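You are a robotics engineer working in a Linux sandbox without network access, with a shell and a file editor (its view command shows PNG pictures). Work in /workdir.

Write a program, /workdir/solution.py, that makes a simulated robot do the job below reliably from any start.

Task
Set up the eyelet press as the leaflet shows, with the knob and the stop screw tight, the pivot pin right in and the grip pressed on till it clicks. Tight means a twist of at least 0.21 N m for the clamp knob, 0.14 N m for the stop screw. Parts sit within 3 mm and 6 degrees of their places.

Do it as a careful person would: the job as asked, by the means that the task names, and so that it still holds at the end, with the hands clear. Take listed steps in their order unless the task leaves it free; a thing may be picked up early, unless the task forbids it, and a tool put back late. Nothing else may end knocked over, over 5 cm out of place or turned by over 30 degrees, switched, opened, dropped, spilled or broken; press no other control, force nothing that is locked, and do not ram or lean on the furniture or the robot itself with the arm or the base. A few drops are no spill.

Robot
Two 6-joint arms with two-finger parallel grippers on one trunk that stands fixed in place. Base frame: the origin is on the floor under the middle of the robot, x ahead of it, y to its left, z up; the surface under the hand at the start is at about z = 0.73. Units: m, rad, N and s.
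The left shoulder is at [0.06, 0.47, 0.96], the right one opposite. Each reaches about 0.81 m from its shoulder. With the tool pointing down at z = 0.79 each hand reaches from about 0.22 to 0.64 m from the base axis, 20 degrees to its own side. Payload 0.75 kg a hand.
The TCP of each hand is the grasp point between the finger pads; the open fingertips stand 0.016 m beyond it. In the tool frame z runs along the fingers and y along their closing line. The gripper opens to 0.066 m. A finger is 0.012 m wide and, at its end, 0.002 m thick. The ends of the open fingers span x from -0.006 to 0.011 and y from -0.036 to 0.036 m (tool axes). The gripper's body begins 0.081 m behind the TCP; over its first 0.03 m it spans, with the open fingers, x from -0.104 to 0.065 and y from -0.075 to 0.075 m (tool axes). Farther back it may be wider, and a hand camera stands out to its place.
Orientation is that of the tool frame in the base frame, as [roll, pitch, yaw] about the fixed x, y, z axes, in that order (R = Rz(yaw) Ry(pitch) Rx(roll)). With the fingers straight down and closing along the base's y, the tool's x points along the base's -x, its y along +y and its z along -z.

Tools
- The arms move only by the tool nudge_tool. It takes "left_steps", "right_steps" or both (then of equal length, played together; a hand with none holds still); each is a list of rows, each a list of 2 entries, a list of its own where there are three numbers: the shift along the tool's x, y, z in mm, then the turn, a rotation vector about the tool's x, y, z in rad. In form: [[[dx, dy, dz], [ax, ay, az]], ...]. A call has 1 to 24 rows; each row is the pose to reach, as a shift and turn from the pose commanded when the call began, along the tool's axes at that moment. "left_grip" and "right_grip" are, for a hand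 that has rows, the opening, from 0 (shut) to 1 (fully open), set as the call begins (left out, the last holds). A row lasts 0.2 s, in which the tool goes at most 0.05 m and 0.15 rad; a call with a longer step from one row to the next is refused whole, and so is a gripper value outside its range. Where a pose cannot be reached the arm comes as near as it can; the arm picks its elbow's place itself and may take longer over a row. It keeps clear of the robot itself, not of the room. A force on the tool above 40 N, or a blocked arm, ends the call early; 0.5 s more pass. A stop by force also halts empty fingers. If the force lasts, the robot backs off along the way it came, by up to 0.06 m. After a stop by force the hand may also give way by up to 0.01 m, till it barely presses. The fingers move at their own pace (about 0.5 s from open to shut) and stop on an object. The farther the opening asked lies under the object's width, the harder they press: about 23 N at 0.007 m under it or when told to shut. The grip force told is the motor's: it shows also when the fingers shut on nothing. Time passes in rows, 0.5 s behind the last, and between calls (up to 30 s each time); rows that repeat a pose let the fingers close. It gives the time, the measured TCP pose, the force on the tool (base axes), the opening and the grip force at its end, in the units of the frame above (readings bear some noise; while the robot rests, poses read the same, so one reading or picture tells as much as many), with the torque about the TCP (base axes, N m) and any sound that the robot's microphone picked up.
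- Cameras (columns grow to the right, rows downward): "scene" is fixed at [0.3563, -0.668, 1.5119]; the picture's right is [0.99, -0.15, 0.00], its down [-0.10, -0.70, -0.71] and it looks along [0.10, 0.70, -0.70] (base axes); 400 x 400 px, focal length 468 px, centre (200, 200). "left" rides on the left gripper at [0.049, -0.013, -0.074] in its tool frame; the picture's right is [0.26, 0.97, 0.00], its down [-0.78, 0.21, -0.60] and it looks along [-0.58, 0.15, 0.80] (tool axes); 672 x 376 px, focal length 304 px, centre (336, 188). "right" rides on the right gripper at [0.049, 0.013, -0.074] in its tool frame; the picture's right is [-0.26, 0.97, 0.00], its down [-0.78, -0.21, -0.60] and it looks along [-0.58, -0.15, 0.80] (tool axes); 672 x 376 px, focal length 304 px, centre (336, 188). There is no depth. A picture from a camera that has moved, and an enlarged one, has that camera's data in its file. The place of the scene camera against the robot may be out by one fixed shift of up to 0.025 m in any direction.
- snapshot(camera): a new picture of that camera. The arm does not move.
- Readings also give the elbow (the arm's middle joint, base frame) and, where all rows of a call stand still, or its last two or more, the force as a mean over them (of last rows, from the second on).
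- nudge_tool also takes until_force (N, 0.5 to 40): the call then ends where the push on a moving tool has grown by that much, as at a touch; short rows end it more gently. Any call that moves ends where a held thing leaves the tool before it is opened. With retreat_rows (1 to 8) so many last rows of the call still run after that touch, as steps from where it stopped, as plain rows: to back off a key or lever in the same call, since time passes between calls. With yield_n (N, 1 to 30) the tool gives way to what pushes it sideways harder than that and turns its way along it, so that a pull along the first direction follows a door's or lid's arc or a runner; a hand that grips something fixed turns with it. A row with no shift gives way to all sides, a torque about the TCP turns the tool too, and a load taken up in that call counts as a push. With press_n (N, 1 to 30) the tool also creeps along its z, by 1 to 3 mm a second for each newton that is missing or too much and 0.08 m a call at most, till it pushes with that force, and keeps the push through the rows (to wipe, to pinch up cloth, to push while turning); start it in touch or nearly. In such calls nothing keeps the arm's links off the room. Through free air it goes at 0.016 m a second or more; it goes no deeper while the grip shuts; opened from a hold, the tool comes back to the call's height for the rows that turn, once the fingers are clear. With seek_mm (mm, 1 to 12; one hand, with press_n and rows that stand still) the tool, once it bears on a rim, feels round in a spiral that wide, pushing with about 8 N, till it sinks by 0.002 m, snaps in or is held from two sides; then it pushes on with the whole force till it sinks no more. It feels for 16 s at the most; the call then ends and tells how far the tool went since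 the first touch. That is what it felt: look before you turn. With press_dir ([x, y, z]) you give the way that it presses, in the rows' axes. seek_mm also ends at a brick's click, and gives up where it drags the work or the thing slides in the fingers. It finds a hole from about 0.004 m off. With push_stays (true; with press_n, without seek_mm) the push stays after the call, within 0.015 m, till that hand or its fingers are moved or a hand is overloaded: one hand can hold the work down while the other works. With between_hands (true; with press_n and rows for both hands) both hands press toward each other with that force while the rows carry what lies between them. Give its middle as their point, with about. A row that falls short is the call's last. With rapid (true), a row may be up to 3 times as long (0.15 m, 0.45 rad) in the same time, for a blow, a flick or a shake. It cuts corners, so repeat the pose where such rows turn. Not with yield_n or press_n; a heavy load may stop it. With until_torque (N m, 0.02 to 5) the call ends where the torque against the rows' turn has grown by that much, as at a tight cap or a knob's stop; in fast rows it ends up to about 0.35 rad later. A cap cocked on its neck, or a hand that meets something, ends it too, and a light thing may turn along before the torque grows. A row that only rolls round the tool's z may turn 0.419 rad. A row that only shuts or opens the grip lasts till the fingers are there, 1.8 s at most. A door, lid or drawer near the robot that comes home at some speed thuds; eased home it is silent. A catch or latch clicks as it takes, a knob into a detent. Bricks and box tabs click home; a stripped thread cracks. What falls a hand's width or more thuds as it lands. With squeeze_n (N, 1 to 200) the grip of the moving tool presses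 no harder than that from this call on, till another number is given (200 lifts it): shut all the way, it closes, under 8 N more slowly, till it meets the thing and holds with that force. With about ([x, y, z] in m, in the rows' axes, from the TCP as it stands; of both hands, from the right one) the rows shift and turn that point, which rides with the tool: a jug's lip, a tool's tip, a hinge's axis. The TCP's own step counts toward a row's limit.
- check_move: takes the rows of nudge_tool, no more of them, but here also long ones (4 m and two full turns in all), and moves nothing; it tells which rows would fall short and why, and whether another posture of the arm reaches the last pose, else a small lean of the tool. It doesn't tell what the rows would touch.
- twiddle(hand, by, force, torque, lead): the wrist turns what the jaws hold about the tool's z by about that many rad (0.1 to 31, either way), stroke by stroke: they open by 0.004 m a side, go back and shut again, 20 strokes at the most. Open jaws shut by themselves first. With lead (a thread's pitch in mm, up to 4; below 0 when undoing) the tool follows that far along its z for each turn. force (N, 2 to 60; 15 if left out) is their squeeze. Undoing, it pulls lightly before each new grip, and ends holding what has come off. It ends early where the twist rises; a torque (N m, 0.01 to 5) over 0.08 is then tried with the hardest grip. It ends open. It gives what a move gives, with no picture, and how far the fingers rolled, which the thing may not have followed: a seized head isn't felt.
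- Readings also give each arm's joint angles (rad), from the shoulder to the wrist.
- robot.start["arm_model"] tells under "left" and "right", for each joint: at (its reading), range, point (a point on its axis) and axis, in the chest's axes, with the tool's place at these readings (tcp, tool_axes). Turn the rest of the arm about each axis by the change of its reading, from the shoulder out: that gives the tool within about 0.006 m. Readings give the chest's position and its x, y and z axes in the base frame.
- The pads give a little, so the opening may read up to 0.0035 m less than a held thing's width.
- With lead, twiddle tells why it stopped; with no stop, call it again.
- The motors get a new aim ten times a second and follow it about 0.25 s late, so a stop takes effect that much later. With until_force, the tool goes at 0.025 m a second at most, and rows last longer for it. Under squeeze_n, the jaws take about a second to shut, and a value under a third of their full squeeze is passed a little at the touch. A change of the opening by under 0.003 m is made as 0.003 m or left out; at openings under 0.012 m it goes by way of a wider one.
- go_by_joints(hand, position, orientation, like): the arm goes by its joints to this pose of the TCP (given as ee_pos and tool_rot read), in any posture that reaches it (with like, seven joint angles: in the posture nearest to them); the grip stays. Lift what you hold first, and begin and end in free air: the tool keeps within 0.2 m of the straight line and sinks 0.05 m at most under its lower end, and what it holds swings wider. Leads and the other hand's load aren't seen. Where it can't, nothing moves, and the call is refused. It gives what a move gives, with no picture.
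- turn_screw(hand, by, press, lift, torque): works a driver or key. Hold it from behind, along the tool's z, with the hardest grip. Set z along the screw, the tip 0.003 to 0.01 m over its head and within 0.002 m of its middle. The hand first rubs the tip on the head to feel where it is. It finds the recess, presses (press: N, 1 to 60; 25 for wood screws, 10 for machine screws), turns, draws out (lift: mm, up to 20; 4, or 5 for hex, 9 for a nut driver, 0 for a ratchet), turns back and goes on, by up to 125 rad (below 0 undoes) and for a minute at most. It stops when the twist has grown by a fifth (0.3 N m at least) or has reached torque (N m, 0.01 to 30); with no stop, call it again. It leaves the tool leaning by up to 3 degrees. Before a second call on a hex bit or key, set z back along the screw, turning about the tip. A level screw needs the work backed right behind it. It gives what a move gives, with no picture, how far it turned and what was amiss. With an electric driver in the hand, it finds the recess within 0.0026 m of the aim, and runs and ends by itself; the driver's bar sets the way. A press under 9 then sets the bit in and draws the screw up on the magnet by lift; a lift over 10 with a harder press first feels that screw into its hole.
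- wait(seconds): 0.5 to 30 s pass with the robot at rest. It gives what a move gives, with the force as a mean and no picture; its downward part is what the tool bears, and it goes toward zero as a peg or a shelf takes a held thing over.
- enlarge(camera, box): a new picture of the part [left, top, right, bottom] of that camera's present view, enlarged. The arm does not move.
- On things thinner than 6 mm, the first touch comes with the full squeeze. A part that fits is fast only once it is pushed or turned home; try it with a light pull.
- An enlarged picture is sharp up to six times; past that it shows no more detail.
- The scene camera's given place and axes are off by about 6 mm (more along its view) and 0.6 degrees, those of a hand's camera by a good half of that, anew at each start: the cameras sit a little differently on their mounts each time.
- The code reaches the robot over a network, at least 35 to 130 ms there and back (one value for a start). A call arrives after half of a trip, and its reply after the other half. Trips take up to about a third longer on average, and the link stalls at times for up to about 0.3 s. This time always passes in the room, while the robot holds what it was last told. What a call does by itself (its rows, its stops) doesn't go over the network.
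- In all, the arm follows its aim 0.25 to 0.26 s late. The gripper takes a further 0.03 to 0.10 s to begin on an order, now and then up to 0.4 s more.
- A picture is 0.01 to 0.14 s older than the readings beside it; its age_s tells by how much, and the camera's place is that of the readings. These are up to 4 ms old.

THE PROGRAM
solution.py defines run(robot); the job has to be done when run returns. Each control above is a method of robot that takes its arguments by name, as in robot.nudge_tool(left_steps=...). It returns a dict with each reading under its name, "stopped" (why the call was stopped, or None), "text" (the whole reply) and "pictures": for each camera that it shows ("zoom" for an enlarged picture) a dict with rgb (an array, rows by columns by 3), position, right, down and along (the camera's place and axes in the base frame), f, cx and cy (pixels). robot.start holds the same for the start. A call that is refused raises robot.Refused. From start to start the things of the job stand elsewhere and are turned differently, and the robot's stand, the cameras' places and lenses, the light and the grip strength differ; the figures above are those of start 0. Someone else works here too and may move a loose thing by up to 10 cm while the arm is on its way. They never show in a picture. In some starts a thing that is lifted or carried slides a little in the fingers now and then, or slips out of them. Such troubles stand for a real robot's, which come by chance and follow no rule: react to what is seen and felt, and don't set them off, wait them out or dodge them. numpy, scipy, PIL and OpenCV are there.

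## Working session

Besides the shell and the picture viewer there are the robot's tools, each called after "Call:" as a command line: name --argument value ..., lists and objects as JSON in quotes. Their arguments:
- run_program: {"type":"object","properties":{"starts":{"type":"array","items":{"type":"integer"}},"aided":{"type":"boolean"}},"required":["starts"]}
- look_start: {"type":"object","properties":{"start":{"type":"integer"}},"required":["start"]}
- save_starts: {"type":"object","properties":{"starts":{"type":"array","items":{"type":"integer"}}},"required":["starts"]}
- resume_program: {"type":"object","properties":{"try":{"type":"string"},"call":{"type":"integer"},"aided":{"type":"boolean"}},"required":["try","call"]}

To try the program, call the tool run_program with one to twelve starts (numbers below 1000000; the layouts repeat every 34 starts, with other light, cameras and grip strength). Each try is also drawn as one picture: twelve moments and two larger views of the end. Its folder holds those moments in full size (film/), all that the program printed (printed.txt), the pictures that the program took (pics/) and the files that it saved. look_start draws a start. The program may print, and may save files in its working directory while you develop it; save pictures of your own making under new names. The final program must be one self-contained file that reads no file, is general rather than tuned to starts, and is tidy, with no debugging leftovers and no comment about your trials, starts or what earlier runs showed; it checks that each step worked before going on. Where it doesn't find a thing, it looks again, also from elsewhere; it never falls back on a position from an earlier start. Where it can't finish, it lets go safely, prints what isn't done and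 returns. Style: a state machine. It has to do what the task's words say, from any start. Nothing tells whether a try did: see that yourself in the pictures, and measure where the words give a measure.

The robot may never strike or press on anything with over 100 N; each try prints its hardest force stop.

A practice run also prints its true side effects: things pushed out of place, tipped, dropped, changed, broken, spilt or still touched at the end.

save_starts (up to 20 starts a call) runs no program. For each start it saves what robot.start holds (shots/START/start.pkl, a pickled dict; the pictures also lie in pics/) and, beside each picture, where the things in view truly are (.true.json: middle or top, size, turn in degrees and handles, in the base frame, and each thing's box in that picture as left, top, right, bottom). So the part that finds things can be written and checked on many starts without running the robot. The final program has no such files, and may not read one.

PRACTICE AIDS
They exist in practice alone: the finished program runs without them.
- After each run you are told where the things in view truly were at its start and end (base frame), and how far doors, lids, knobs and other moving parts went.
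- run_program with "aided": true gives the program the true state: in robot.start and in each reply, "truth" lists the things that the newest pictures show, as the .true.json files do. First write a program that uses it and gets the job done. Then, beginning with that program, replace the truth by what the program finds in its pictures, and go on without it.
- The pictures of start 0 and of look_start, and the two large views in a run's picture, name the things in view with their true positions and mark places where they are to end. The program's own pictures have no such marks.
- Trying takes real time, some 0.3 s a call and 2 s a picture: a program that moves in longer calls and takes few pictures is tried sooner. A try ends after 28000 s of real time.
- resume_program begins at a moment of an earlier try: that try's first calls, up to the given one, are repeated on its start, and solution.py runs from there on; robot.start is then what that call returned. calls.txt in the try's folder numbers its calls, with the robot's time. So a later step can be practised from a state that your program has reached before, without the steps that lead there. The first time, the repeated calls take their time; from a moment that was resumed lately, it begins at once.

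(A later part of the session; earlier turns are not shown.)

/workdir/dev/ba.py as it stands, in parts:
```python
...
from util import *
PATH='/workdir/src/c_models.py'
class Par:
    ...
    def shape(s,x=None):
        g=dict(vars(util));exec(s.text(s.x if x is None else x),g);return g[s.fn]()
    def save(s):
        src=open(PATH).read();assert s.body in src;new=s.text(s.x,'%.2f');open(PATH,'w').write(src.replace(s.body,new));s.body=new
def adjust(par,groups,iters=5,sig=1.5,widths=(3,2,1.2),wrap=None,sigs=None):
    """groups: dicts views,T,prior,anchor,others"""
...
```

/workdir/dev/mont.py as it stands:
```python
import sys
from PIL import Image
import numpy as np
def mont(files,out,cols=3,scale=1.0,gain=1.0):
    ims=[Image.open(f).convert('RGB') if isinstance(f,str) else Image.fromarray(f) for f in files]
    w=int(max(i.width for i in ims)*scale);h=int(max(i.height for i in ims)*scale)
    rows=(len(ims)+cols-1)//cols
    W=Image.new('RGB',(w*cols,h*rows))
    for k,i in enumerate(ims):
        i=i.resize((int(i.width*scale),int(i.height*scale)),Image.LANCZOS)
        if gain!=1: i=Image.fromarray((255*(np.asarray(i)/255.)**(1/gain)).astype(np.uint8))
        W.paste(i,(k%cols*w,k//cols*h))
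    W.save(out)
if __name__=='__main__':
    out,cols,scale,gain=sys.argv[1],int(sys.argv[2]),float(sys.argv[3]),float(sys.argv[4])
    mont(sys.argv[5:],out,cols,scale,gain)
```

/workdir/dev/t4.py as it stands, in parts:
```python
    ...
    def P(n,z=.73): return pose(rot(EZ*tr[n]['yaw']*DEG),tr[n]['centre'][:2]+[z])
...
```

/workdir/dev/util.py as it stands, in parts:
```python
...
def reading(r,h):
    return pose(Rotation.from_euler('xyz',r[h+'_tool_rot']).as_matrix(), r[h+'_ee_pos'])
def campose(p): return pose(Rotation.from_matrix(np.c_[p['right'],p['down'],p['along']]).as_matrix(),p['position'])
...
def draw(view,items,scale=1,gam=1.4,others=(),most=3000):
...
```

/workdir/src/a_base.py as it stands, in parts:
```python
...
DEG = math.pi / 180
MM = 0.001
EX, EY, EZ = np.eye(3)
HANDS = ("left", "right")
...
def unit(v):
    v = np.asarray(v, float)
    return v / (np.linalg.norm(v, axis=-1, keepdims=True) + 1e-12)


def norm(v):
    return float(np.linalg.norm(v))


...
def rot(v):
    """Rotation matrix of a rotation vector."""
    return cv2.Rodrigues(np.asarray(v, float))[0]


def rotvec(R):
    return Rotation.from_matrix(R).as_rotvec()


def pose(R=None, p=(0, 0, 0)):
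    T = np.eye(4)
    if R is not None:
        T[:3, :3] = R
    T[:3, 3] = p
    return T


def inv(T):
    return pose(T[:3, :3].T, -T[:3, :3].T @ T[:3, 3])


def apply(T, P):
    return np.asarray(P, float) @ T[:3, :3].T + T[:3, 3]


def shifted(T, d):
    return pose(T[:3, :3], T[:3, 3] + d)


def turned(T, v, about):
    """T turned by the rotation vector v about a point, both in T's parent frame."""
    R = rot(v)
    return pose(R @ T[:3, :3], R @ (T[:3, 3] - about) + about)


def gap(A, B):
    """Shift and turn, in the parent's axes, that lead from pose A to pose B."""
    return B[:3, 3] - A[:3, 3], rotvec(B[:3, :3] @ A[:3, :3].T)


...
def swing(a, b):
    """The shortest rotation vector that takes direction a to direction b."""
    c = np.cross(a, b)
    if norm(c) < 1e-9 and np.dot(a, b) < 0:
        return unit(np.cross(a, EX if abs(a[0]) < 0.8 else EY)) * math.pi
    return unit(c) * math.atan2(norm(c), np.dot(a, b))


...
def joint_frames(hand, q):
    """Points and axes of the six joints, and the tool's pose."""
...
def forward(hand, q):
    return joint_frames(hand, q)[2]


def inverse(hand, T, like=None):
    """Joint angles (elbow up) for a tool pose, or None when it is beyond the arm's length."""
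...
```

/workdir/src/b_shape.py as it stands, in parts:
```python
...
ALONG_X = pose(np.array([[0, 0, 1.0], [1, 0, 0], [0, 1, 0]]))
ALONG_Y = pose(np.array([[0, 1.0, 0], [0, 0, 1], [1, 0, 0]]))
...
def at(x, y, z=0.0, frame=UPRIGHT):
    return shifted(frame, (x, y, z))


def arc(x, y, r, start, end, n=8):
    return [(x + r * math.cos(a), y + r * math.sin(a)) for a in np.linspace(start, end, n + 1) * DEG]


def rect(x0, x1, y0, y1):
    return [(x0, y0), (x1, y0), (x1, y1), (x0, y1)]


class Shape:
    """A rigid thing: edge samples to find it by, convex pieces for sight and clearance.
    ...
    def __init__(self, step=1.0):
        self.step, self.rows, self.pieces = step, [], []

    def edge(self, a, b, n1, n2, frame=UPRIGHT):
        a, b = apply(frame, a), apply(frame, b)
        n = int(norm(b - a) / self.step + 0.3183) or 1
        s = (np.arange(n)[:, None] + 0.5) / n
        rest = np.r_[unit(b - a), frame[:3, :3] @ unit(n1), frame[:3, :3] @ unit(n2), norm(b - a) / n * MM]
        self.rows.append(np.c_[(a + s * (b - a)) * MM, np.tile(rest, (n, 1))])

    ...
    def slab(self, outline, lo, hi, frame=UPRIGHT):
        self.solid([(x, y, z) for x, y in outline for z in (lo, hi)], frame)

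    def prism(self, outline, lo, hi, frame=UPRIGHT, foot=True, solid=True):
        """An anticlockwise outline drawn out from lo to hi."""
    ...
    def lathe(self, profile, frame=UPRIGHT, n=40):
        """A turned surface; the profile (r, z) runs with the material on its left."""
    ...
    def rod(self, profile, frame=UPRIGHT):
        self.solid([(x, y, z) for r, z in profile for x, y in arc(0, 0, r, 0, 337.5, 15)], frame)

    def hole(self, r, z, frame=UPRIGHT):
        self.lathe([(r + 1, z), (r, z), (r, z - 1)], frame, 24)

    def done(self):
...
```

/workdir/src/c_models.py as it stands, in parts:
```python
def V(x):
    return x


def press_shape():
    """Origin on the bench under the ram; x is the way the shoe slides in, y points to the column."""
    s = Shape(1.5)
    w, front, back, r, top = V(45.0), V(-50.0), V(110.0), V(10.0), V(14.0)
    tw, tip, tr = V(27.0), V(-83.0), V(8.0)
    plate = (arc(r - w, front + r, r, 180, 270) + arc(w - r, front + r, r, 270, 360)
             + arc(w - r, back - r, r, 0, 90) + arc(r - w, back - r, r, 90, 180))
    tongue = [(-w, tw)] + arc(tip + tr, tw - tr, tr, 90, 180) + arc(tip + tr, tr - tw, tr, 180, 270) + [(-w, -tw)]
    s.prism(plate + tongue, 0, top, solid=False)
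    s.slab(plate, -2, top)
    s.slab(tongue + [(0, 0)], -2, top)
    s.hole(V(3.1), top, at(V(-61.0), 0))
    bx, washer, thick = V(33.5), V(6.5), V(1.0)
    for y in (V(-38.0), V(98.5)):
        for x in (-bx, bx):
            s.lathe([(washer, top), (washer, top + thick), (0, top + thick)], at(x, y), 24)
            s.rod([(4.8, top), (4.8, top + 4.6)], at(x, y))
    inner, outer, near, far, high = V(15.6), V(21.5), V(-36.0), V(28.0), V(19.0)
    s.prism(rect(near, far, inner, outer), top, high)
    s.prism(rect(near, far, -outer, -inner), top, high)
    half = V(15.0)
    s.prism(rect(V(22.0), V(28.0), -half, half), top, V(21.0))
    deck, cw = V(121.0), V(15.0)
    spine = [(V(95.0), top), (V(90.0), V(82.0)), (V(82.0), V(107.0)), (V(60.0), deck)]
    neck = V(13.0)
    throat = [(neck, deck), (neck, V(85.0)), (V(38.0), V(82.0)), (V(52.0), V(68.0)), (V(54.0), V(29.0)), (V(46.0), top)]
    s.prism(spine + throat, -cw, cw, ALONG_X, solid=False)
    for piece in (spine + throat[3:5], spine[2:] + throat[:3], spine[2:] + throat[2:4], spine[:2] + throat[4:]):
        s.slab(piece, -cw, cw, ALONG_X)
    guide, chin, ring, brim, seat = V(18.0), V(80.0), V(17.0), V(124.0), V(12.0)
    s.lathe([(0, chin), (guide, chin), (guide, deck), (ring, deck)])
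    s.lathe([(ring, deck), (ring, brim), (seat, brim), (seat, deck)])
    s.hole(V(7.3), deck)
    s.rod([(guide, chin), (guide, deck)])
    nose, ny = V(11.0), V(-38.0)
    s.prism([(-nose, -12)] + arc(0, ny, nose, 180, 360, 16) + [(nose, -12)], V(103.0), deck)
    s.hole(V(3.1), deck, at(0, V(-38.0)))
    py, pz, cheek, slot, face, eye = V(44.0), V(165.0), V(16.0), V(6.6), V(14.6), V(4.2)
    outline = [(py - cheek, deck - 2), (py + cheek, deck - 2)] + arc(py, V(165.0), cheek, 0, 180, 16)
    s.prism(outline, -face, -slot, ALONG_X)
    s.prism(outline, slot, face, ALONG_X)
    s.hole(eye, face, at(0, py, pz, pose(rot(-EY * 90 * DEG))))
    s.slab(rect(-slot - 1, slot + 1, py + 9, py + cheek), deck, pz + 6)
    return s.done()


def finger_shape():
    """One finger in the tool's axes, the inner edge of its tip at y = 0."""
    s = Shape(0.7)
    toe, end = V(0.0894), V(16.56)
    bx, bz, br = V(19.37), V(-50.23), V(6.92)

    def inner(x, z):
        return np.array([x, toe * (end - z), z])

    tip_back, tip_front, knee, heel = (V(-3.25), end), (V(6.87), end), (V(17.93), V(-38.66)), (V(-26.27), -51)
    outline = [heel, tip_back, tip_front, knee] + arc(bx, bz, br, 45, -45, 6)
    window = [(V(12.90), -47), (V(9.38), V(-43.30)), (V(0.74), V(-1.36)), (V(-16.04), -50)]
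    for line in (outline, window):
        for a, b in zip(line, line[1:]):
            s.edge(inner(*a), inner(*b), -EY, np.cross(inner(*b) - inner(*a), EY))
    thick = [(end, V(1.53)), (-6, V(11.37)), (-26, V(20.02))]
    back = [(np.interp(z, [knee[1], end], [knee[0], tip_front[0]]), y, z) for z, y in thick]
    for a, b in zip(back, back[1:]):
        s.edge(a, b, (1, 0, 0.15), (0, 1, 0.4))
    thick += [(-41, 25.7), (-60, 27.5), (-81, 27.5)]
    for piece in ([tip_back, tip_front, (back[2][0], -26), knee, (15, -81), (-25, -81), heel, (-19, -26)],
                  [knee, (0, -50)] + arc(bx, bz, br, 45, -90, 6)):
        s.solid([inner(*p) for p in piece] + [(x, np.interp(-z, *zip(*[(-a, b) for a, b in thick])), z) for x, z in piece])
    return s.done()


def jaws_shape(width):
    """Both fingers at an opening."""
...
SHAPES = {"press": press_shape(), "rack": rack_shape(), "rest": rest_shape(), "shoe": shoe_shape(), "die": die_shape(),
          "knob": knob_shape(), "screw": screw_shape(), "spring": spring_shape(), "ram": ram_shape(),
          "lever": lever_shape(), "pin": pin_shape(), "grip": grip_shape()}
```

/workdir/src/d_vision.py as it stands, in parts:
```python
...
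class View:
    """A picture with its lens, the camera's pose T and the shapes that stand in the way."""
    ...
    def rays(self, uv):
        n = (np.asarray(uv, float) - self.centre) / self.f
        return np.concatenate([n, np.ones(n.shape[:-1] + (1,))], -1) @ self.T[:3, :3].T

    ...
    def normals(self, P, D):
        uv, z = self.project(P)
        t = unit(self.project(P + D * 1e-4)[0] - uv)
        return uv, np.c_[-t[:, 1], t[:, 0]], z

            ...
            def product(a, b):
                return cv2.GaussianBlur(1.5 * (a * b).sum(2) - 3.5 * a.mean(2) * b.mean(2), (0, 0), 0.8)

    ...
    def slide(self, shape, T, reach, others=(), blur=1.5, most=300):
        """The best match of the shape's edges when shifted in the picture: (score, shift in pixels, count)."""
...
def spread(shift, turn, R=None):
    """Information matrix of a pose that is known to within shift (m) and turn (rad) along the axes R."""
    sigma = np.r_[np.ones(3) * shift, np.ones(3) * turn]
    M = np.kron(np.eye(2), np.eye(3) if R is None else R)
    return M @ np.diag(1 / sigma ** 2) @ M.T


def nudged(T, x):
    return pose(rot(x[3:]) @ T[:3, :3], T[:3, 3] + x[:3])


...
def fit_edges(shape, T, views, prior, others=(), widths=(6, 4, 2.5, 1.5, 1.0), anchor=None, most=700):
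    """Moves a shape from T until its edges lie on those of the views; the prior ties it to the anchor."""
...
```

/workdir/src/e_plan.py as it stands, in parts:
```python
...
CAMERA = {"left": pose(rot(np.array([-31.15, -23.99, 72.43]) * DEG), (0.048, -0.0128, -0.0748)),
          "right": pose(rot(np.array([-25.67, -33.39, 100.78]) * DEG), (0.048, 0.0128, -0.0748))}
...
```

```bash
cd /workdir
cat > dev/d7.py <<'EOF'
from ba import *
def load():
    D={}
    for st in (3,9,10,14):
        s,TP,out=pickle.load(open(f'/workdir/runs/007_start{st}/data.pkl','rb'))
        for o in out:
            for p in o['pics']: p['rgb']=cv2.imdecode(p['rgb'],1)
            o['st']=st;o['w']=o['r'][o['h']+'_grip_width'];o['E']=reading(o['r'],o['h']);o['q']=inverse(o['h'],o['E'],o['cmd'])
        D[st]=(s,TP,out)
    return D
EOF
cat > dev/f2.py <<'EOF'
from d7 import *
import itertools
src=open(PATH).read()
if 'offset' not in src:
    src=src.replace("toe * (end - z), z])","offset + toe * (end - z), z])").replace("    bx, bz, br =","    offset = V(0.0)\n    bx, bz, br =");open(PATH,'w').write(src)
D=load();G=[]
for st in D:
    for h in HANDS:
        os_=[o for o in D[st][2] if o['h']==h]
        vs=[View(o['pics'][0],CAMERA[h]) for o in os_ if o['w']>.06][:4];J=jaws_shape(.0659)
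        fs=[fit_edges(J,pose(None,np.array(d)*MM),vs[:2],spread(.003,.004),widths=(12,7,4,2),anchor=np.eye(4),most=200) for d in itertools.product((-3,3),repeat=3)]
        f=max(fs,key=lambda f:f.support)
        for w in (.066,.0462,.0297):
            oo=[o for o in os_ if abs(o['w']-w)<.0006][:5]
            if oo: G.append(dict(views=[View(o['pics'][0],CAMERA[h]) for o in oo],T=f.T,anchor=np.eye(4),prior=spread(.005,.006),w=np.mean([o['w'] for o in oo]),key=(st,h)))
p=Par('finger_shape');sg=np.ones(len(p.x))*3;sg[0]=.05
adjust(p,G,8,widths=(3,1.5,1),wrap=jaws_wrap,sigs=sg);p.save()
M={}
for g in G:
    print(g['key'],round(g['w'],4),g['T'][:3,3]*1000,rotvec(g['T'][:3,:3])/DEG,round(g['fit'].support,2))
    M.setdefault(g['key'],inv(g['T'])@CAMERA[g['key'][1]])
pickle.dump(M,open('dev/mounts.pkl','wb'))
EOF
time python3 dev/f2.py
```

```text
finger_shape 0 24 support 0.763 rms 0.41
finger_shape 7 24 support 0.777 rms 0.36
0.1>0.10 16.6>16.15 0.0>0.14 19.4>19.96 -50.2>-50.93 6.9>7.20 -3.2>-2.39 6.9>7.53 17.9>18.63 -38.7>-39.16 -26.3>-26.04 12.9>12.96 9.4>9.96 -43.3>-43.83 0.7>1.41 -1.4>-1.84 -16.0>-15.60 1.5>2.01 11.4>11.77 20.0>20.57
(3, 'left') 0.066 [ 2.17 -1.55 -1.31] [-0.01  0.    0.11] 0.78
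(3, 'left') 0.0459 [ 2.18 -1.57 -1.36] [-0.09 -0.01  0.02] 0.77
(3, 'left') 0.0299 [ 2.16 -1.58 -1.54] [-0.17 -0.17 -0.15] 0.78
(3, 'right') 0.066 [ 0.65  1.89 -5.75] [0.03 0.12 0.05] 0.79
(3, 'right') 0.0459 [ 0.66  1.91 -5.91] [0.12 0.01 0.15] 0.79
(3, 'right') 0.0299 [ 0.62  1.91 -5.94] [ 0.2  -0.08  0.32] 0.77
(9, 'left') 0.0659 [ 4.79 -4.6  -1.52] [ 0.11 -0.02  0.07] 0.73
(9, 'left') 0.046 [ 4.68 -4.62 -1.48] [ 0.05 -0.07 -0.04] 0.73
(9, 'left') 0.03 [ 4.65 -4.62 -1.52] [ 0.02 -0.15 -0.11] 0.76
(9, 'right') 0.0659 [ 4.18 -4.17 -0.2 ] [ 0.43  0.09 -0.18] 0.81
(9, 'right') 0.046 [ 4.09 -4.18 -0.08] [ 0.49  0.1  -0.08] 0.78
(9, 'right') 0.03 [ 4.06 -4.14 -0.21] [0.47 0.   0.02] 0.82
(10, 'left') 0.066 [-4.58  1.58  3.87] [-0.1  -0.15 -0.13] 0.74
(10, 'left') 0.0459 [-4.57  1.56  3.71] [-0.21 -0.26 -0.28] 0.73
(10, 'left') 0.03 [-4.65  1.56  3.67] [-0.19 -0.33 -0.38] 0.76
(10, 'right') 0.066 [ 1.27  1.7  -3.25] [-0.13 -0.12  0.03] 0.78
(10, 'right') 0.0459 [ 1.28  1.7  -3.34] [-0.07 -0.22  0.1 ] 0.78
(10, 'right') 0.03 [ 1.18  1.69 -3.35] [-0.05 -0.3   0.18] 0.78
(14, 'left') 0.0661 [-0.39 -0.47  1.69] [0.11 0.53 0.03] 0.79
(14, 'left') 0.0461 [-0.44 -0.46  1.61] [ 0.07  0.42 -0.02] 0.79
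(14, 'left') 0.0299 [-0.35 -0.51  1.27] [-0.06  0.25 -0.24] 0.81
(14, 'right') 0.0661 [-3.46  0.7   4.57] [ 0.06 -0.04 -0.04] 0.79
(14, 'right') 0.0461 [-3.5   0.71  4.52] [ 0.1  -0.11  0.04] 0.77
(14, 'right') 0.0299 [-3.41  0.77  4.16] [ 0.19 -0.32  0.26] 0.83
real	0m15.624s
user	0m26.263s
sys	0m0.694s
```

```bash
cd /workdir; export OMP_NUM_THREADS=1 OPENBLAS_NUM_THREADS=1; cat > dev/f3.py <<'EOF'
from d7 import *
D=load();M=pickle.load(open('dev/mounts.pkl','rb'));S=SHAPES['press'];G=[]
for st in D:
    s,TP,out=D[st]
    for k,o in enumerate(out):
        if o['name']!='press': continue
        C=M[st,o['h']];scr=[(jaws_shape(o['w']),inv(C))];best=None
        vs=[View(p,np.eye(4),scr) for p in o['pics']];v=vs[0]
        T0=inv(o['E']@C)@TP;c=[]
        for roll in (-5,-2.5,0,2.5,5):
          for dz in (-.012,0,.012):
            T=shifted(turned(T0,EZ*roll*DEG,np.zeros(3)),EZ*dz);sc,sh,n=v.slide(S,T,45,blur=2.5,most=200)
            c.append((sc,turned(T,swing(unit(v.rays([336,130])),unit(v.rays([336,130]+sh))),np.zeros(3))))
        c.sort(key=lambda x:-x[0])
        f=max((fit_edges(S,T,[v],spread(.02,.08),widths=(8,6,4,3,2,1.5,1),most=400) for _,T in c[:4]),key=lambda f:f.support)
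        G.append(dict(views=vs,T=f.T,prior=spread(.02,.08),key=(st,k),need=.45))
p=Par('press_shape');adjust(p,G,6);p.save()
print(np.array([g['fit'].support for g in G]))
pickle.dump({g['key']:(g['T'],g['fit'].info,g['fit'].support) for g in G},open('dev/pressfits.pkl','wb'))
# radial residual / zoom offset
for vi in (0,1):
    A=[];B=[];W=[]
    for g in G:
        if g['fit'].support<.5: continue
        for view,i,off,wt,J in g['fit'].matches:
            if view is not g['views'][vi]: continue
            uv,n,z=view.normals(apply(g['T'],S.P[i%len(S.P)]),S.D[i%len(S.P)]@g['T'][:3,:3].T)
            A.append(n);B.append(off);W.append(wt)
    A=np.vstack(A);B=np.concatenate(B);W=np.concatenate(W);print(np.linalg.lstsq(A*W[:,None],B*W)[0])
S=p.shape();mont([draw(G[k]['views'][1],[(S,G[k]['T'])],1.2) for k in (1,2,3,46)],'pics/m.png',2)
EOF
time python3 dev/f3.py
```

```text
bash:  1725 Killed                     python3 dev/f3.py

real	1m54.748s
user	0m28.303s
sys	0m42.845s
```

View /workdir/pics/m.png

```text
The path /workdir/pics/m.png does not exist. Please provide a valid path.
```

```bash
cd /workdir; sed -i '1i import os;os.environ["OMP_NUM_THREADS"]=os.environ["OPENBLAS_NUM_THREADS"]="1"' dev/util.py; sed -i 's/^        G.append(dict(views=vs,T=f.T/        v._maps=v._blurred=None\n&/' dev/f3.py; time python3 dev/f3.py
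```

```text
press_shape 0 149 support 0.638 rms 0.75
press_shape 5 151 support 0.708 rms 0.62
45.0>45.38 -50.0>-50.39 110.0>110.79 10.0>10.42 14.0>13.76 27.0>27.23 -83.0>-82.65 8.0>8.42 3.1>3.28 -61.0>-60.46 33.5>33.26 6.5>6.62 1.0>1.38 -38.0>-38.31 98.5>98.74 15.6>15.43 21.5>21.31 -36.0>-36.15 28.0>26.88 19.0>19.48 15.0>15.41 22.0>20.78 28.0>26.61 21.0>21.47 121.0>120.60 15.0>15.12 95.0>96.61 90.0>90.73 82.0>80.49 82.0>82.57 107.0>106.70 60.0>60.95 13.0>12.88 85.0>84.50 38.0>38.25 82.0>82.17 52.0>52.40 68.0>66.19 54.0>54.36 29.0>34.52 46.0>47.29 18.0>18.73 80.0>80.46 17.0>17.17 124.0>123.69 12.0>12.57 7.3>7.18 11.0>10.74 -38.0>-38.35 103.0>100.94 3.1>3.40 -38.0>-38.30 44.0>44.48 165.0>164.90 16.0>15.97 6.6>6.66 14.6>14.45 4.2>4.47 165.0>164.79
[0.67 0.76 0.7  0.69 0.72 0.33 0.32 0.69 0.32 0.31 0.27 0.69 0.75 0.76 0.71 0.2  0.39 0.26 0.32 0.48 0.69 0.76 0.68 0.69 0.71 0.73 0.68 0.68 0.73 0.8  0.71 0.71 0.78
 0.76 0.69 0.62 0.74 0.78 0.68 0.66 0.7  0.75 0.62 0.63 0.65 0.76 0.7  0.65 0.71 0.75 0.63 0.65 0.74 0.75 0.67 0.72 0.65 0.75 0.66 0.65 0.76 0.77 0.73 0.69 0.72 0.8
 0.71 0.71 0.75 0.75 0.69 0.7  0.76 0.75 0.72 0.75 0.76 0.72 0.72 0.75 0.71 0.77 0.68 0.67 0.65 0.76 0.67 0.69 0.67 0.75 0.68 0.67 0.69 0.77 0.68 0.63 0.7  0.73 0.66
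 0.62 0.73 0.76 0.7  0.71 0.77 0.74 0.73 0.7  0.73 0.73 0.7  0.7  0.69 0.69 0.75 0.69 0.74 0.71 0.76 0.71 0.6  0.8  0.72 0.72 0.66 0.82 0.74 0.67 0.74 0.81 0.71 0.65
 0.73 0.75 0.69 0.73 0.71 0.74 0.7  0.67 0.66 0.72 0.69 0.7  0.74 0.72 0.69 0.7  0.7  0.69 0.67 0.65 0.72 0.7  0.74 0.7  0.68 0.71 0.67 0.7 ]
[ 0.   -0.07]
[0.01 0.01]
real	1m19.755s
user	1m18.200s
sys	0m1.416s
```

View /workdir/pics/m.png

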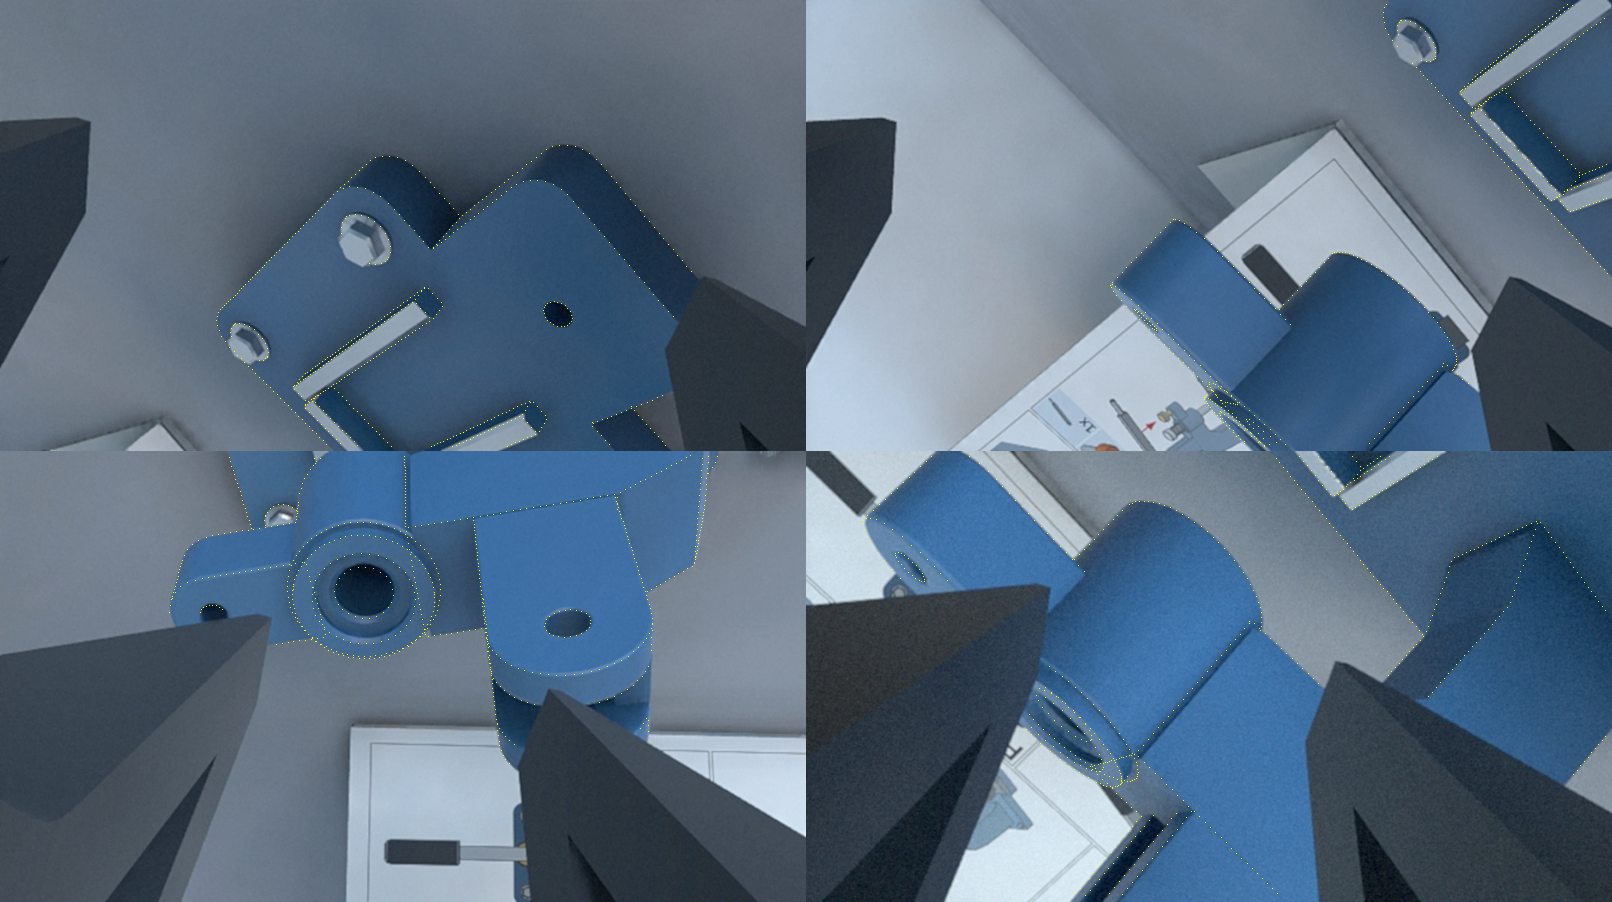

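```bash
cd /workdir; rm -f pics/m*.png; python3 - <<'EOF'
import re
s=open('src/b_shape.py').read()
s=s.replace("self.step, self.rows, self.pieces = step, [], []","self.step, self.bevel, self.rows, self.pieces = step, 0.0, [], []")
s=s.replace("""        a, b = apply(frame, a), apply(frame, b)
""","""        n1, n2 = unit(n1), unit(n2)
        inset = (n1 + n2) * self.bevel * (n1 @ n2 < 0.3)
        a, b = apply(frame, a - inset), apply(frame, b - inset)
""").replace("@ unit(n1), frame[:3, :3] @ unit(n2)","@ n1, frame[:3, :3] @ n2")
s=s.replace("""        self.lathe([(r + 1, z), (r, z), (r, z - 1)], frame, 24)""","""        self.bevel = 0.0
        self.lathe([(r + 1, z), (r, z), (r, z - 1)], frame, 32)""")
open('src/b_shape.py','w').write(s)
s=open('src/c_models.py').read()
a=s.index("    s = Shape(1.5)\n    w, front");b=s.index("def finger_shape")
s=s[:a]+'''    s = Shape(1.5)
    w, front, back, r, top = 45.0, -50.0, 110.0, V(10.0), 14.0
    tw, tip, tr = V(27.0), V(-82.0), V(8.0)
    plate = (arc(r - w, front + r, r, 180, 270) + arc(w - r, front + r, r, 270, 360)
             + arc(w - r, back - r, r, 0, 90) + arc(r - w, back - r, r, 90, 180))
    tongue = [(-w, tw)] + arc(tip + tr, tw - tr, tr, 90, 180) + arc(tip + tr, tr - tw, tr, 180, 270) + [(-w, -tw)]
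    s.bevel = V(0.2)
    s.prism(plate + tongue, V(0.0), top, solid=False)
    s.slab(plate, -2, top)
    s.slab(tongue + [(0, 0)], -2, top)
    s.hole(V(3.25), top, at(V(-60.0), 0))
    bx, washer, thick = V(33.0), V(6.5), V(1.3)
    for y in (V(-38.0), V(98.0)):
        for x in (-bx, bx):
            s.lathe([(washer, top), (washer, top + thick), (0, top + thick)], at(x, y), 24)
            s.rod([(4.8, top), (4.8, top + 4.8)], at(x, y))
    inner, outer, near, far, high = V(15.4), V(21.3), V(-36.0), V(26.5), V(19.8)
    rail = [(inner, top), (outer, top), (outer, high), (V(16.8), high), (inner, V(18.3))]
    s.prism(rail, near, far, ALONG_X)
    s.prism([(-y, z) for y, z in rail[::-1]], near, far, ALONG_X)
    half, stop, rear, high = V(15.3), V(20.4), V(26.4), V(21.8)
    s.prism([(top, rear), (top, stop), (V(20.3), stop), (high, V(21.8)), (high, rear)], -half, half, ALONG_Y)
    deck, cw, neck, foot = V(120.0), V(15.0), V(12.8), V(47.0)
    spine = [(V(96.0), top), (V(90.0), V(80.0)), (V(82.0), V(106.0)), (V(60.0), deck)]
    throat = [(neck, deck), (neck, V(84.0)), (V(38.0), V(82.0)), (V(52.0), V(66.0)), (V(54.0), V(34.0)), (foot, top)]
    s.prism(spine + throat, -cw, cw, ALONG_X, solid=False)
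    for piece in (spine + throat[3:5], spine[2:] + throat[:3], spine[2:] + throat[2:4], spine[:2] + throat[4:]):
        s.slab(piece, -cw, cw, ALONG_X)
    guide, chin, ring, brim, seat = V(18.8), V(80.0), V(17.0), V(123.0), V(11.5)
    s.lathe([(ring, deck), (ring, brim), (V(12.7), brim), (seat, V(121.8)), (seat, deck), (8, deck)])
    s.bevel = V(0.2)
    s.lathe([(0, chin), (guide, chin), (guide, deck), (ring, deck)])
    s.rod([(guide, chin), (guide, deck)])
    for a in range(0, 360, 45):
        s.slab(arc(0, 0, ring, a, a + 45, 2) + arc(0, 0, 13, a, a + 45, 1), deck - 1, brim)
    nose = V(11.0)
    s.prism([(-nose, -12)] + arc(0, V(-38.0), nose, 180, 360, 16) + [(nose, -12)], V(100.0), deck)
    py, pz, cheek, slot, face, eye = V(44.0), V(164.0), V(16.0), V(6.5), V(14.5), V(4.4)
    outline = [(py - cheek, deck - 2), (py + cheek, deck - 2)] + arc(py, V(164.0), cheek, 0, 180, 16)
    s.prism(outline, -face, -slot, ALONG_X)
    s.prism(outline, slot, face, ALONG_X)
    s.slab(rect(-slot - 1, slot + 1, py + 9, py + cheek), deck, pz + 6)
    s.rod([(9, face), (9, face + 5)], at(0, py, pz, ALONG_X))
    s.hole(V(7.1), deck)
    s.hole(V(3.3), deck, at(0, V(-38.0)))
    s.hole(eye, face, at(0, py, pz, pose(rot(-EY * 90 * DEG))))
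    return s.done()


'''+s[b:]
open('src/c_models.py','w').write(s)
EOF
cat > dev/f4.py <<'EOF'
from d7 import *
D=load();M=pickle.load(open('dev/mounts.pkl','rb'));F=pickle.load(open('dev/pressfits.pkl','rb'));G=[]
for (st,k),(T,_,sup) in F.items():
    if sup<.55: continue
    o=D[st][2][k];scr=[(jaws_shape(o['w']),inv(M[st,o['h']]))]
    G.append(dict(views=[View(p,np.eye(4),scr) for p in o['pics']],T=T,prior=spread(.02,.08),key=(st,k),need=.45))
p=Par('press_shape');adjust(p,G,6,widths=(2,1.2,1));p.save()
pickle.dump({g['key']:(g['T'],g['fit'].info,g['fit'].support) for g in G},open('dev/pressfits.pkl','wb'))
EOF
time python3 dev/f4.py
cat > dev/k1.py <<'EOF'
from d7 import *
D=load();M=pickle.load(open('dev/mounts.pkl','rb'));F=pickle.load(open('dev/pressfits.pkl','rb'))
def grav(h,q):
    P,A,T=joint_frames(h,q)
    ms=[(1,.8,P[1]+.7*(P[2]-P[1])),(2,.75,P[2]+.5*(P[4]-P[2])),(4,.12,P[4]+.045*T[:3,2]),(5,.7,apply(T,[-.012,0,-.11]))]
    t=np.zeros(6)
    for j,m,c in ms: t[:j+1]+=(np.cross(c-P[:j+1],-9.81*m*EZ)*A[:j+1]).sum(1)
    return t
for st in D:
  for h in HANDS:
    O=[(D[st][2][k],)+v for (s_,k),v in F.items() if s_==st and D[st][2][k]['h']==h]
    for mode in ('off','flex','flex+lash','flex+lash+cam'):
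        qs=[inverse(h,campose(o['pics'][0])@inv(CAMERA[h])) if 'cam' in mode else o['q'] for o,*_ in O]
        gs=[grav(h,q) for q in qs]
        def res(x,raw=False):
            TP=nudged(D[st][1],x[:6]);r=[]
            for (o,T,I,_),q,g in zip(O,qs,gs):
                qq=q+x[6:12]
                if 'flex' in mode: qq=qq+x[12:18]*g
                if 'lash' in mode: qq=qq+x[24:30]*np.sign(o['cmd']-o['prev'])+x[30:36]*np.tanh(g/.03)
                P=inv(forward(h,qq)@nudged(M[st,h],x[18:24]))@TP
                Tm=T.copy();Tm[:3,3]*=1+x[36]
                e=np.concatenate(gap(inv(P)@inv(M[st,h]),inv(Tm)@inv(M[st,h])))
                r.append(e*[1000,1000,1000,57,57,57] if raw else e/np.array([.0007]*3+[.003]*3))
            if raw: return np.array(r)
            return np.r_[np.concatenate(r),x[:6]/[.05,.05,.01,.01,.01,.1],x[6:12]/.05,x[12:18]/.03,x[18:21]/.002,x[21:24]/.01,x[24:36]/.01,x[36]/.01]
        o=least_squares(res,np.zeros(37),method='lm');x=o.x*1000
        print(st,h,len(O),mode,res(o.x,True).std(0))
        if mode=='flex+lash': print('   TP',x[:6].round(),'off',x[6:12].round(),'flex',x[13:18].round(1),'\n   cam',x[18:24].round(1),'dir',x[24:30].round(1),'sg',x[31:36].round(1),'sc',x[36].round(1))
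EOF
time python3 dev/k1.py
```

```text
press_shape 0 150 support 0.667 rms 0.59
press_shape 5 150 support 0.704 rms 0.53
10.0>10.39 27.0>27.05 -82.0>-81.97 8.0>8.43 0.2>0.05 0.0>0.26 3.2>3.24 -60.0>-59.93 33.0>32.96 6.5>6.56 1.3>1.34 -38.0>-37.98 98.0>97.91 15.4>15.42 21.3>21.10 -36.0>-35.97 26.5>26.16 19.8>20.11 16.8>16.50 18.3>18.49 15.3>15.31 20.4>20.81 26.4>26.13 21.8>21.87 20.3>19.74 21.8>20.20 120.0>120.05 15.0>14.97 12.8>12.58 47.0>46.94 96.0>95.83 90.0>90.01 80.0>79.75 82.0>81.91 106.0>106.04 60.0>60.47 84.0>84.09 38.0>37.93 82.0>81.83 52.0>51.92 66.0>65.97 54.0>53.95 34.0>35.10 18.8>18.73 80.0>80.02 17.0>17.02 123.0>123.00 11.5>11.56 12.7>12.47 121.8>121.92 0.2>0.13 11.0>10.69 -38.0>-38.04 100.0>100.21 44.0>44.05 164.0>163.91 16.0>15.94 6.5>6.47 14.5>14.45 4.4>4.44 164.0>163.77 7.1>7.07 3.3>3.42 -38.0>-37.98
3 left 10 off [0.34 0.39 0.51 0.1  0.17 0.17]
3 left 10 flex [0.3  0.42 0.47 0.1  0.15 0.16]
3 left 10 flex+lash [0.33 0.43 0.23 0.08 0.13 0.15]
   TP [16. 26.  3. -5.  2. -7.] off [ 16.  -4.   7. -50. -31. -61.] flex [ 0.2 -1.7 -1.6 -2.4 -6. ] 
   cam [ 0.3  0.1  0.3 -1.7  1.5  2.2] dir [0.4 1.3 0.9 0.7 0.7 0.5] sg [-0.2  0.3  0.5  1.9 -4.2] sc 2.3
3 left 10 flex+lash+cam [0.29 0.48 0.25 0.08 0.12 0.15]
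3 right 20 off [0.24 0.42 0.57 0.11 0.11 0.16]
3 right 20 flex [0.27 0.42 0.56 0.11 0.1  0.14]
3 right 20 flex+lash [0.27 0.37 0.38 0.12 0.1  0.12]
   TP [ 12.  21.   0.  -3.  -2. -10.] off [ -1.  -6.   4. -11.   9.  55.] flex [ 0.1 -0.2 -5.8  8.2  5.8] 
   cam [ 0.4 -0.2  0.3  1.4  0.7  2.6] dir [ 0.1  0.5  1.3  0.2  1.8 -0. ] sg [-0.2  0.1  1.6 -0.2  2.8] sc 2.1
3 right 20 flex+lash+cam [0.21 0.3  0.23 0.1  0.08 0.1 ]
9 left 20 off [0.54 0.6  0.78 0.11 0.18 0.14]
9 left 20 flex [0.49 0.59 0.75 0.1  0.18 0.15]
9 left 20 flex+lash [0.44 0.56 0.62 0.1  0.19 0.14]
   TP [  1.  -5.  -2.   5.   5. -11.] off [ -4.   4. -12.   5. -18.  16.] flex [ 0.3  3.5 -0.4 -0.3  0.3] 
   cam [-0.2  0.5  0.3 -0.3  3.9 -1.1] dir [0.  0.  1.  0.8 0.9 1.2] sg [ 0.2 -0.5  0.2 -0.6 -0.7] sc -2.6
9 left 20 flex+lash+cam [0.47 0.44 0.48 0.08 0.19 0.13]
9 right 20 off [0.26 0.31 0.56 0.09 0.1  0.12]
9 right 20 flex [0.26 0.3  0.56 0.09 0.1  0.12]
9 right 20 flex+lash [0.29 0.31 0.4  0.07 0.08 0.12]
   TP [ -9.  -9.  -3.  -2.   7. -15.] off [  3.   4.   8. -17.  20.  17.] flex [ 0.4 -1.2  1.1 -4.9  1.1] 
   cam [0.6 0.2 0.6 0.5 2.7 0.7] dir [ 0.2 -0.2  1.3  0.9  0.7  0.8] sg [ 0.2  0.3 -0.2  0.6 -1.1] sc -0.2
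9 right 20 flex+lash+cam [0.2  0.16 0.28 0.05 0.05 0.06]
10 left 20 off [0.33 0.37 0.53 0.07 0.08 0.11]
10 left 20 flex [0.32 0.36 0.51 0.06 0.08 0.11]
10 left 20 flex+lash [0.33 0.33 0.49 0.07 0.08 0.08]
   TP [-12.   1.   1.   2.  -1.   3.] off [-2. -4. -0. -6.  1. 26.] flex [ 0.4  0.9 -1.5 -3.2 -0.4] 
   cam [ 0.7 -0.4 -0.7 -2.   2.  -0.7] dir [ 0.2  0.1  0.7  0.5 -0.5  1.2] sg [-0.2 -0.  -0.1  0.4  0.2] sc 1.6
10 left 20 flex+lash+cam [0.29 0.23 0.21 0.05 0.07 0.06]
10 right 20 off [0.29 0.31 0.58 0.11 0.16 0.14]
10 right 20 flex [0.27 0.29 0.53 0.11 0.16 0.14]
10 right 20 flex+lash [0.23 0.19 0.43 0.08 0.13 0.12]
   TP [-16.  -1.  -2.  -3.   2.  -3.] off [ -9.   1.   8.  33.  12. -17.] flex [ 0.  -1.9  1.8 -1.9 -0.6] 
   cam [ 0.6  0.3  0.6  3.7  2.1 -0.8] dir [-0.1  0.9  1.   2.4  1.4  1.5] sg [ 0.1  0.3 -0.2  0.2 -1.6] sc -2.0
10 right 20 flex+lash+cam [0.18 0.22 0.31 0.06 0.11 0.1 ]
14 left 20 off [0.38 0.76 0.32 0.12 0.13 0.36]
14 left 20 flex [0.34 0.83 0.38 0.11 0.14 0.31]
14 left 20 flex+lash [0.34 0.87 0.36 0.12 0.14 0.29]
   TP [-1. -0.  4. -3.  1. -4.] off [ -2.  -7. -11.  24.  -4. -66.] flex [  0.2   2.9  -6.5 -11.2 -14. ] 
   cam [ 0.5  0.9 -1.8 -0.3  7.5  1.3] dir [0.1 0.5 0.4 0.5 0.6 0.3] sg [-0.3 -0.4 -1.7 -1.6 -2.2] sc 4.2
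14 left 20 flex+lash+cam [0.39 0.92 0.37 0.1  0.15 0.31]
14 right 20 off [0.23 0.34 0.5  0.12 0.1  0.1 ]
14 right 20 flex [0.23 0.33 0.5  0.12 0.1  0.09]
14 right 20 flex+lash [0.22 0.33 0.44 0.11 0.1  0.09]
   TP [ 3.  2.  0.  0. -2.  4.] off [ -1.  -2.  -3.  -4.  -9. -21.] flex [ 0.2 -0.1 -0.4  3.5  3.2] 
   cam [ 0.9 -0.1  0.4  0.5  1.4 -0.5] dir [0.2 0.2 0.6 0.4 0.4 1.1] sg [-0.1 -0.1 -0.1 -0.9  1. ] sc 2.8
14 right 20 flex+lash+cam [0.24 0.25 0.44 0.09 0.08 0.08]
real	0m52.879s
user	0m52.130s
sys	0m0.740s

real	0m16.070s
user	0m15.883s
sys	0m0.176s
```

```bash
cd /workdir; cat > dev/k2.py <<'EOF'
exec(open('dev/k1.py').read().split('for st in D')[0])
for st in D:
  for h in HANDS:
    O=[(D[st][2][k],)+v for (s_,k),v in F.items() if s_==st and D[st][2][k]['h']==h]
    for mode in ('off','sin','flex'):
        qs=[inverse(h,campose(o['pics'][1])@inv(CAMERA[h])) for o,*_ in O]
        gs=[grav(h,q) for q in qs]
        def res(x,raw=False):
            TP=nudged(D[st][1],x[:6]);r=[]
            for (o,T,I,_),q,g in zip(O,qs,gs):
                qq=q+x[6:12]
                if 'flex' in mode: qq=qq+x[12:18]*g+x[24:30]*np.tanh(g/.02)+x[30:36]*np.sign(o['cmd']-o['prev'])
                if 'sin' in mode: qq=qq+x[24:30]*np.sin(q)+x[30:36]*np.cos(q)
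                P=inv(forward(h,qq)@nudged(M[st,h],x[18:24]))@TP
                e=np.concatenate(gap(inv(P)@inv(M[st,h]),inv(T)@inv(M[st,h])))
                r.append(e*[1000,1000,1000,57,57,57] if raw else e/np.array([.0004]*3+[.002]*3))
            if raw: return np.array(r)
            return np.r_[np.concatenate(r),x[:6]/[.05,.05,.003,.003,.003,.1],x[6:12]/.05,x[12:18]/.03,x[18:21]/.001,x[21:24]/.004,x[24:36]/.01]
        o=least_squares(res,np.zeros(36),loss='soft_l1',f_scale=2);x=o.x*1000
        R=res(o.x,True)
        print(st,h,mode,np.median(abs(R),0)*1.48,x[24:36].round(1) if mode=='sin' else (x[:12].round() if mode=='off' else ''))
        if mode=='off' and h=='left' and st in(9,14): print(np.linalg.norm(R[:,:3],axis=1).round(1),np.linalg.norm(R[:,3:],axis=1).round(1))
# friction bands
for st in D:
  for h in HANDS:
    O=[o for o in D[st][2] if o['h']==h];s=''
    Q=np.array([inverse(h,campose(o['pics'][1])@inv(CAMERA[h])) for o in O])
    dq=np.array([o['q']-o['cmd'] for o in O])*1000;g=np.array([grav(h,o['q']) for o in O]);d=np.array([o['cmd']-o['prev'] for o in O])
    for j in range(6):
        m=(abs(d[:,j])>.05)&(abs(dq).max(1)<80);sg=-np.sign(d[m,j]);A=np.c_[np.ones(m.sum()),g[m,j],sg,sg*abs(g[m,j])]
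        c=np.linalg.solve(A.T@A+np.diag([0,.1,0,.1]),A.T@dq[m,j]);s+=' '.join('%.1f'%v for v in c)+' (%.1f) | '%np.std(A@c-dq[m,j])
    print(st,h[0],s)
print(np.std(Q-np.array([o['q'] for o in O]),0)*1000,abs(g).mean(0))
EOF
time python3 dev/k2.py
```

```text
3 left off [0.33 0.46 0.2  0.07 0.08 0.09] [ 16.  27.   2.  -6.   1.  -6.  16.  -3.   5. -51. -32. -63.]
3 left sin [0.35 0.43 0.15 0.06 0.09 0.08] [-5.7 -2.7 -0.3  0.2 -1.3 -1.  -2.5  3.7  2.9  1.1  1.8 -1.1]
3 left flex [0.44 0.35 0.16 0.05 0.11 0.11] 
3 right off [0.19 0.3  0.29 0.06 0.07 0.05] [ 12.  22.   1.  -2.  -4.  -9.  -1.  -5.   1. -12.   8.  57.]
3 right sin [0.14 0.25 0.23 0.05 0.06 0.05] [-1.9 -1.5  1.  -0.  -3.5  0.5  0.2 -2.5  2.3 -0.7  0.1  1.2]
3 right flex [0.11 0.28 0.28 0.04 0.09 0.05] 
9 left off [0.28 0.44 0.43 0.08 0.15 0.08] [  2.  -6.  -0.   1.   3. -10.  -4.   4.  -4.   5. -17.  16.]
[0.8 0.3 0.9 2.1 0.2 0.3 0.4 0.5 0.5 0.5 1.5 0.1 0.7 0.7 0.5 1.1 0.4 0.4 0.3 1.5] [0.1 0.1 0.2 0.6 0.1 0.1 0.2 0.1 0.1 0.1 0.2 0.  0.1 0.1 0.3 0.4 0.1 0.1 0.3 0.7]
9 left sin [0.25 0.39 0.33 0.09 0.16 0.08] [ 4.1  6.7  0.2 -1.4 -3.3 -0.3  2.2 12.5  3.2 -0.9  1.9  0.7]
9 left flex [0.26 0.37 0.38 0.07 0.15 0.09] 
9 right off [0.22 0.18 0.36 0.04 0.04 0.07] [ -8.  -8.  -2.   1.   4. -15.   3.   2.   5. -18.  20.  19.]
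9 right sin [0.22 0.24 0.28 0.03 0.04 0.06] [-0.3 -2.1 -1.3  0.2 -1.8 -0.7  5.   5.8  2.9  2.7  0.7 -0.1]
9 right flex [0.29 0.16 0.33 0.06 0.04 0.05] 
10 left off [0.22 0.13 0.29 0.06 0.06 0.07] [-12.   1.   1.   1.  -1.   3.  -2.  -1.   0.  -5.   4.  27.]
10 left sin [0.21 0.18 0.21 0.05 0.06 0.06] [ 3.2 -0.8 -0.1 -1.   0.3  0.6  3.9  1.6  0.6 -0.1 -0.2  1.5]
10 left flex [0.21 0.23 0.23 0.07 0.07 0.05] 
10 right off [0.23 0.22 0.24 0.06 0.08 0.11] [-15.   0.  -1.  -1.   1.  -2.  -9.   1.  -1.  33.  13. -19.]
10 right sin [0.22 0.21 0.22 0.06 0.09 0.1 ] [ 3.9  0.2 -3.1 -0.3  0.2 -0.1  2.5  2.2  1.  -0.4  0.6 -0.8]
10 right flex [0.19 0.21 0.17 0.04 0.09 0.09] 
14 left off [0.29 0.59 0.52 0.08 0.15 0.17] [ -1.  -0.   3.  -4.  -1.   1.  -1.  -6.   3.  23.  -8. -64.]
[1.1 1.  0.7 1.7 1.1 0.5 0.5 0.8 0.7 0.8 0.3 1.3 1.1 0.7 2.4 1.8 0.3 0.7 0.8 0.2] [0.1 0.2 0.2 0.1 0.1 0.1 0.1 0.3 0.3 0.1 0.2 0.3 0.1 0.2 2.  0.3 0.2 0.1 0.2 0. ]
14 left sin [0.28 0.52 0.4  0.09 0.13 0.15] [-12.7  -6.6  -4.   -1.5   0.6  -1.7  -7.4  -1.6   4.5  -3.7   3.   -1.4]
14 left flex [0.36 0.69 0.5  0.1  0.13 0.1 ] 
14 right off [0.3  0.34 0.42 0.11 0.11 0.1 ] [  3.   2.   1.  -1.  -2.   4.  -1.  -1.  -3.  -3.  -8. -21.]
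14 right sin [0.26 0.31 0.34 0.11 0.08 0.12] [-0.5 -4.2  1.4 -0.6 -3.1  0.5 -0.7 -9.2 -0.8  0.7 -1.5  0.6]
14 right flex [0.23 0.37 0.49 0.08 0.08 0.12] 
3 l -0.2 0.0 3.6 0.0 (3.0) | -0.6 3.4 11.9 1.2 (3.2) | 1.1 1.2 11.3 -0.6 (5.5) | -0.6 10.5 2.7 9.0 (3.4) | 1.2 7.1 4.7 1.2 (3.9) | 0.3 0.3 3.7 2.5 (4.7) | 
3 r 0.7 0.0 3.5 0.0 (1.8) | 9.4 1.8 5.0 2.1 (2.9) | -7.9 4.8 -0.3 2.4 (4.8) | -1.1 7.8 3.6 11.3 (4.0) | -1.3 0.7 7.5 -8.1 (3.9) | 0.0 0.6 7.5 1.3 (3.2) | 
9 l -0.1 0.0 3.9 0.0 (1.0) | 3.2 3.1 13.4 1.4 (3.3) | -10.3 4.9 0.3 4.1 (4.7) | -1.2 15.6 6.0 -1.5 (4.8) | 0.1 8.5 7.5 -4.5 (3.6) | 1.8 -4.2 5.2 1.5 (4.7) | 
9 r 0.4 0.0 4.1 0.0 (1.8) | -0.1 3.1 4.1 2.3 (2.4) | -2.8 3.5 -6.8 5.0 (3.8) | 0.6 8.8 5.1 3.3 (2.6) | -1.1 9.4 5.9 4.9 (3.6) | 0.1 0.8 6.1 -0.3 (3.2) | 
10 l 0.5 0.0 5.3 0.0 (4.2) | 4.1 2.7 15.0 0.9 (4.7) | 16.3 -3.6 -5.7 5.2 (3.6) | -1.0 5.3 6.0 -2.4 (5.9) | -0.0 6.7 6.6 11.8 (4.2) | -0.2 5.7 7.8 0.8 (5.5) | 
10 r 0.6 0.0 3.2 0.0 (1.6) | 14.5 1.5 19.2 0.2 (4.4) | -34.1 11.2 11.3 -1.6 (8.1) | 0.8 8.8 2.6 18.8 (3.7) | -0.1 1.6 2.6 8.2 (5.2) | 0.7 0.0 5.7 1.6 (4.2) | 
14 l 0.3 0.0 4.0 0.0 (2.0) | 8.5 2.0 8.4 1.8 (3.5) | -11.3 6.2 -2.4 4.1 (4.7) | 1.0 8.1 5.2 2.7 (5.1) | -1.0 -6.3 6.2 7.6 (4.2) | -0.4 3.3 6.9 -4.9 (6.2) | 
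14 r -0.2 0.0 4.7 0.0 (2.1) | 5.4 2.7 13.9 1.2 (2.8) | -4.3 2.7 13.8 -1.0 (4.9) | 0.6 6.9 5.3 1.4 (5.5) | 0.2 0.9 5.1 3.2 (4.2) | -1.4 -1.2 5.9 1.0 (6.0) | 
[1.6  2.04 2.78 1.62 2.57 2.62] [0.   6.73 2.99 0.18 0.14 0.01]
real	0m32.154s
user	0m31.931s
sys	0m0.216s
```

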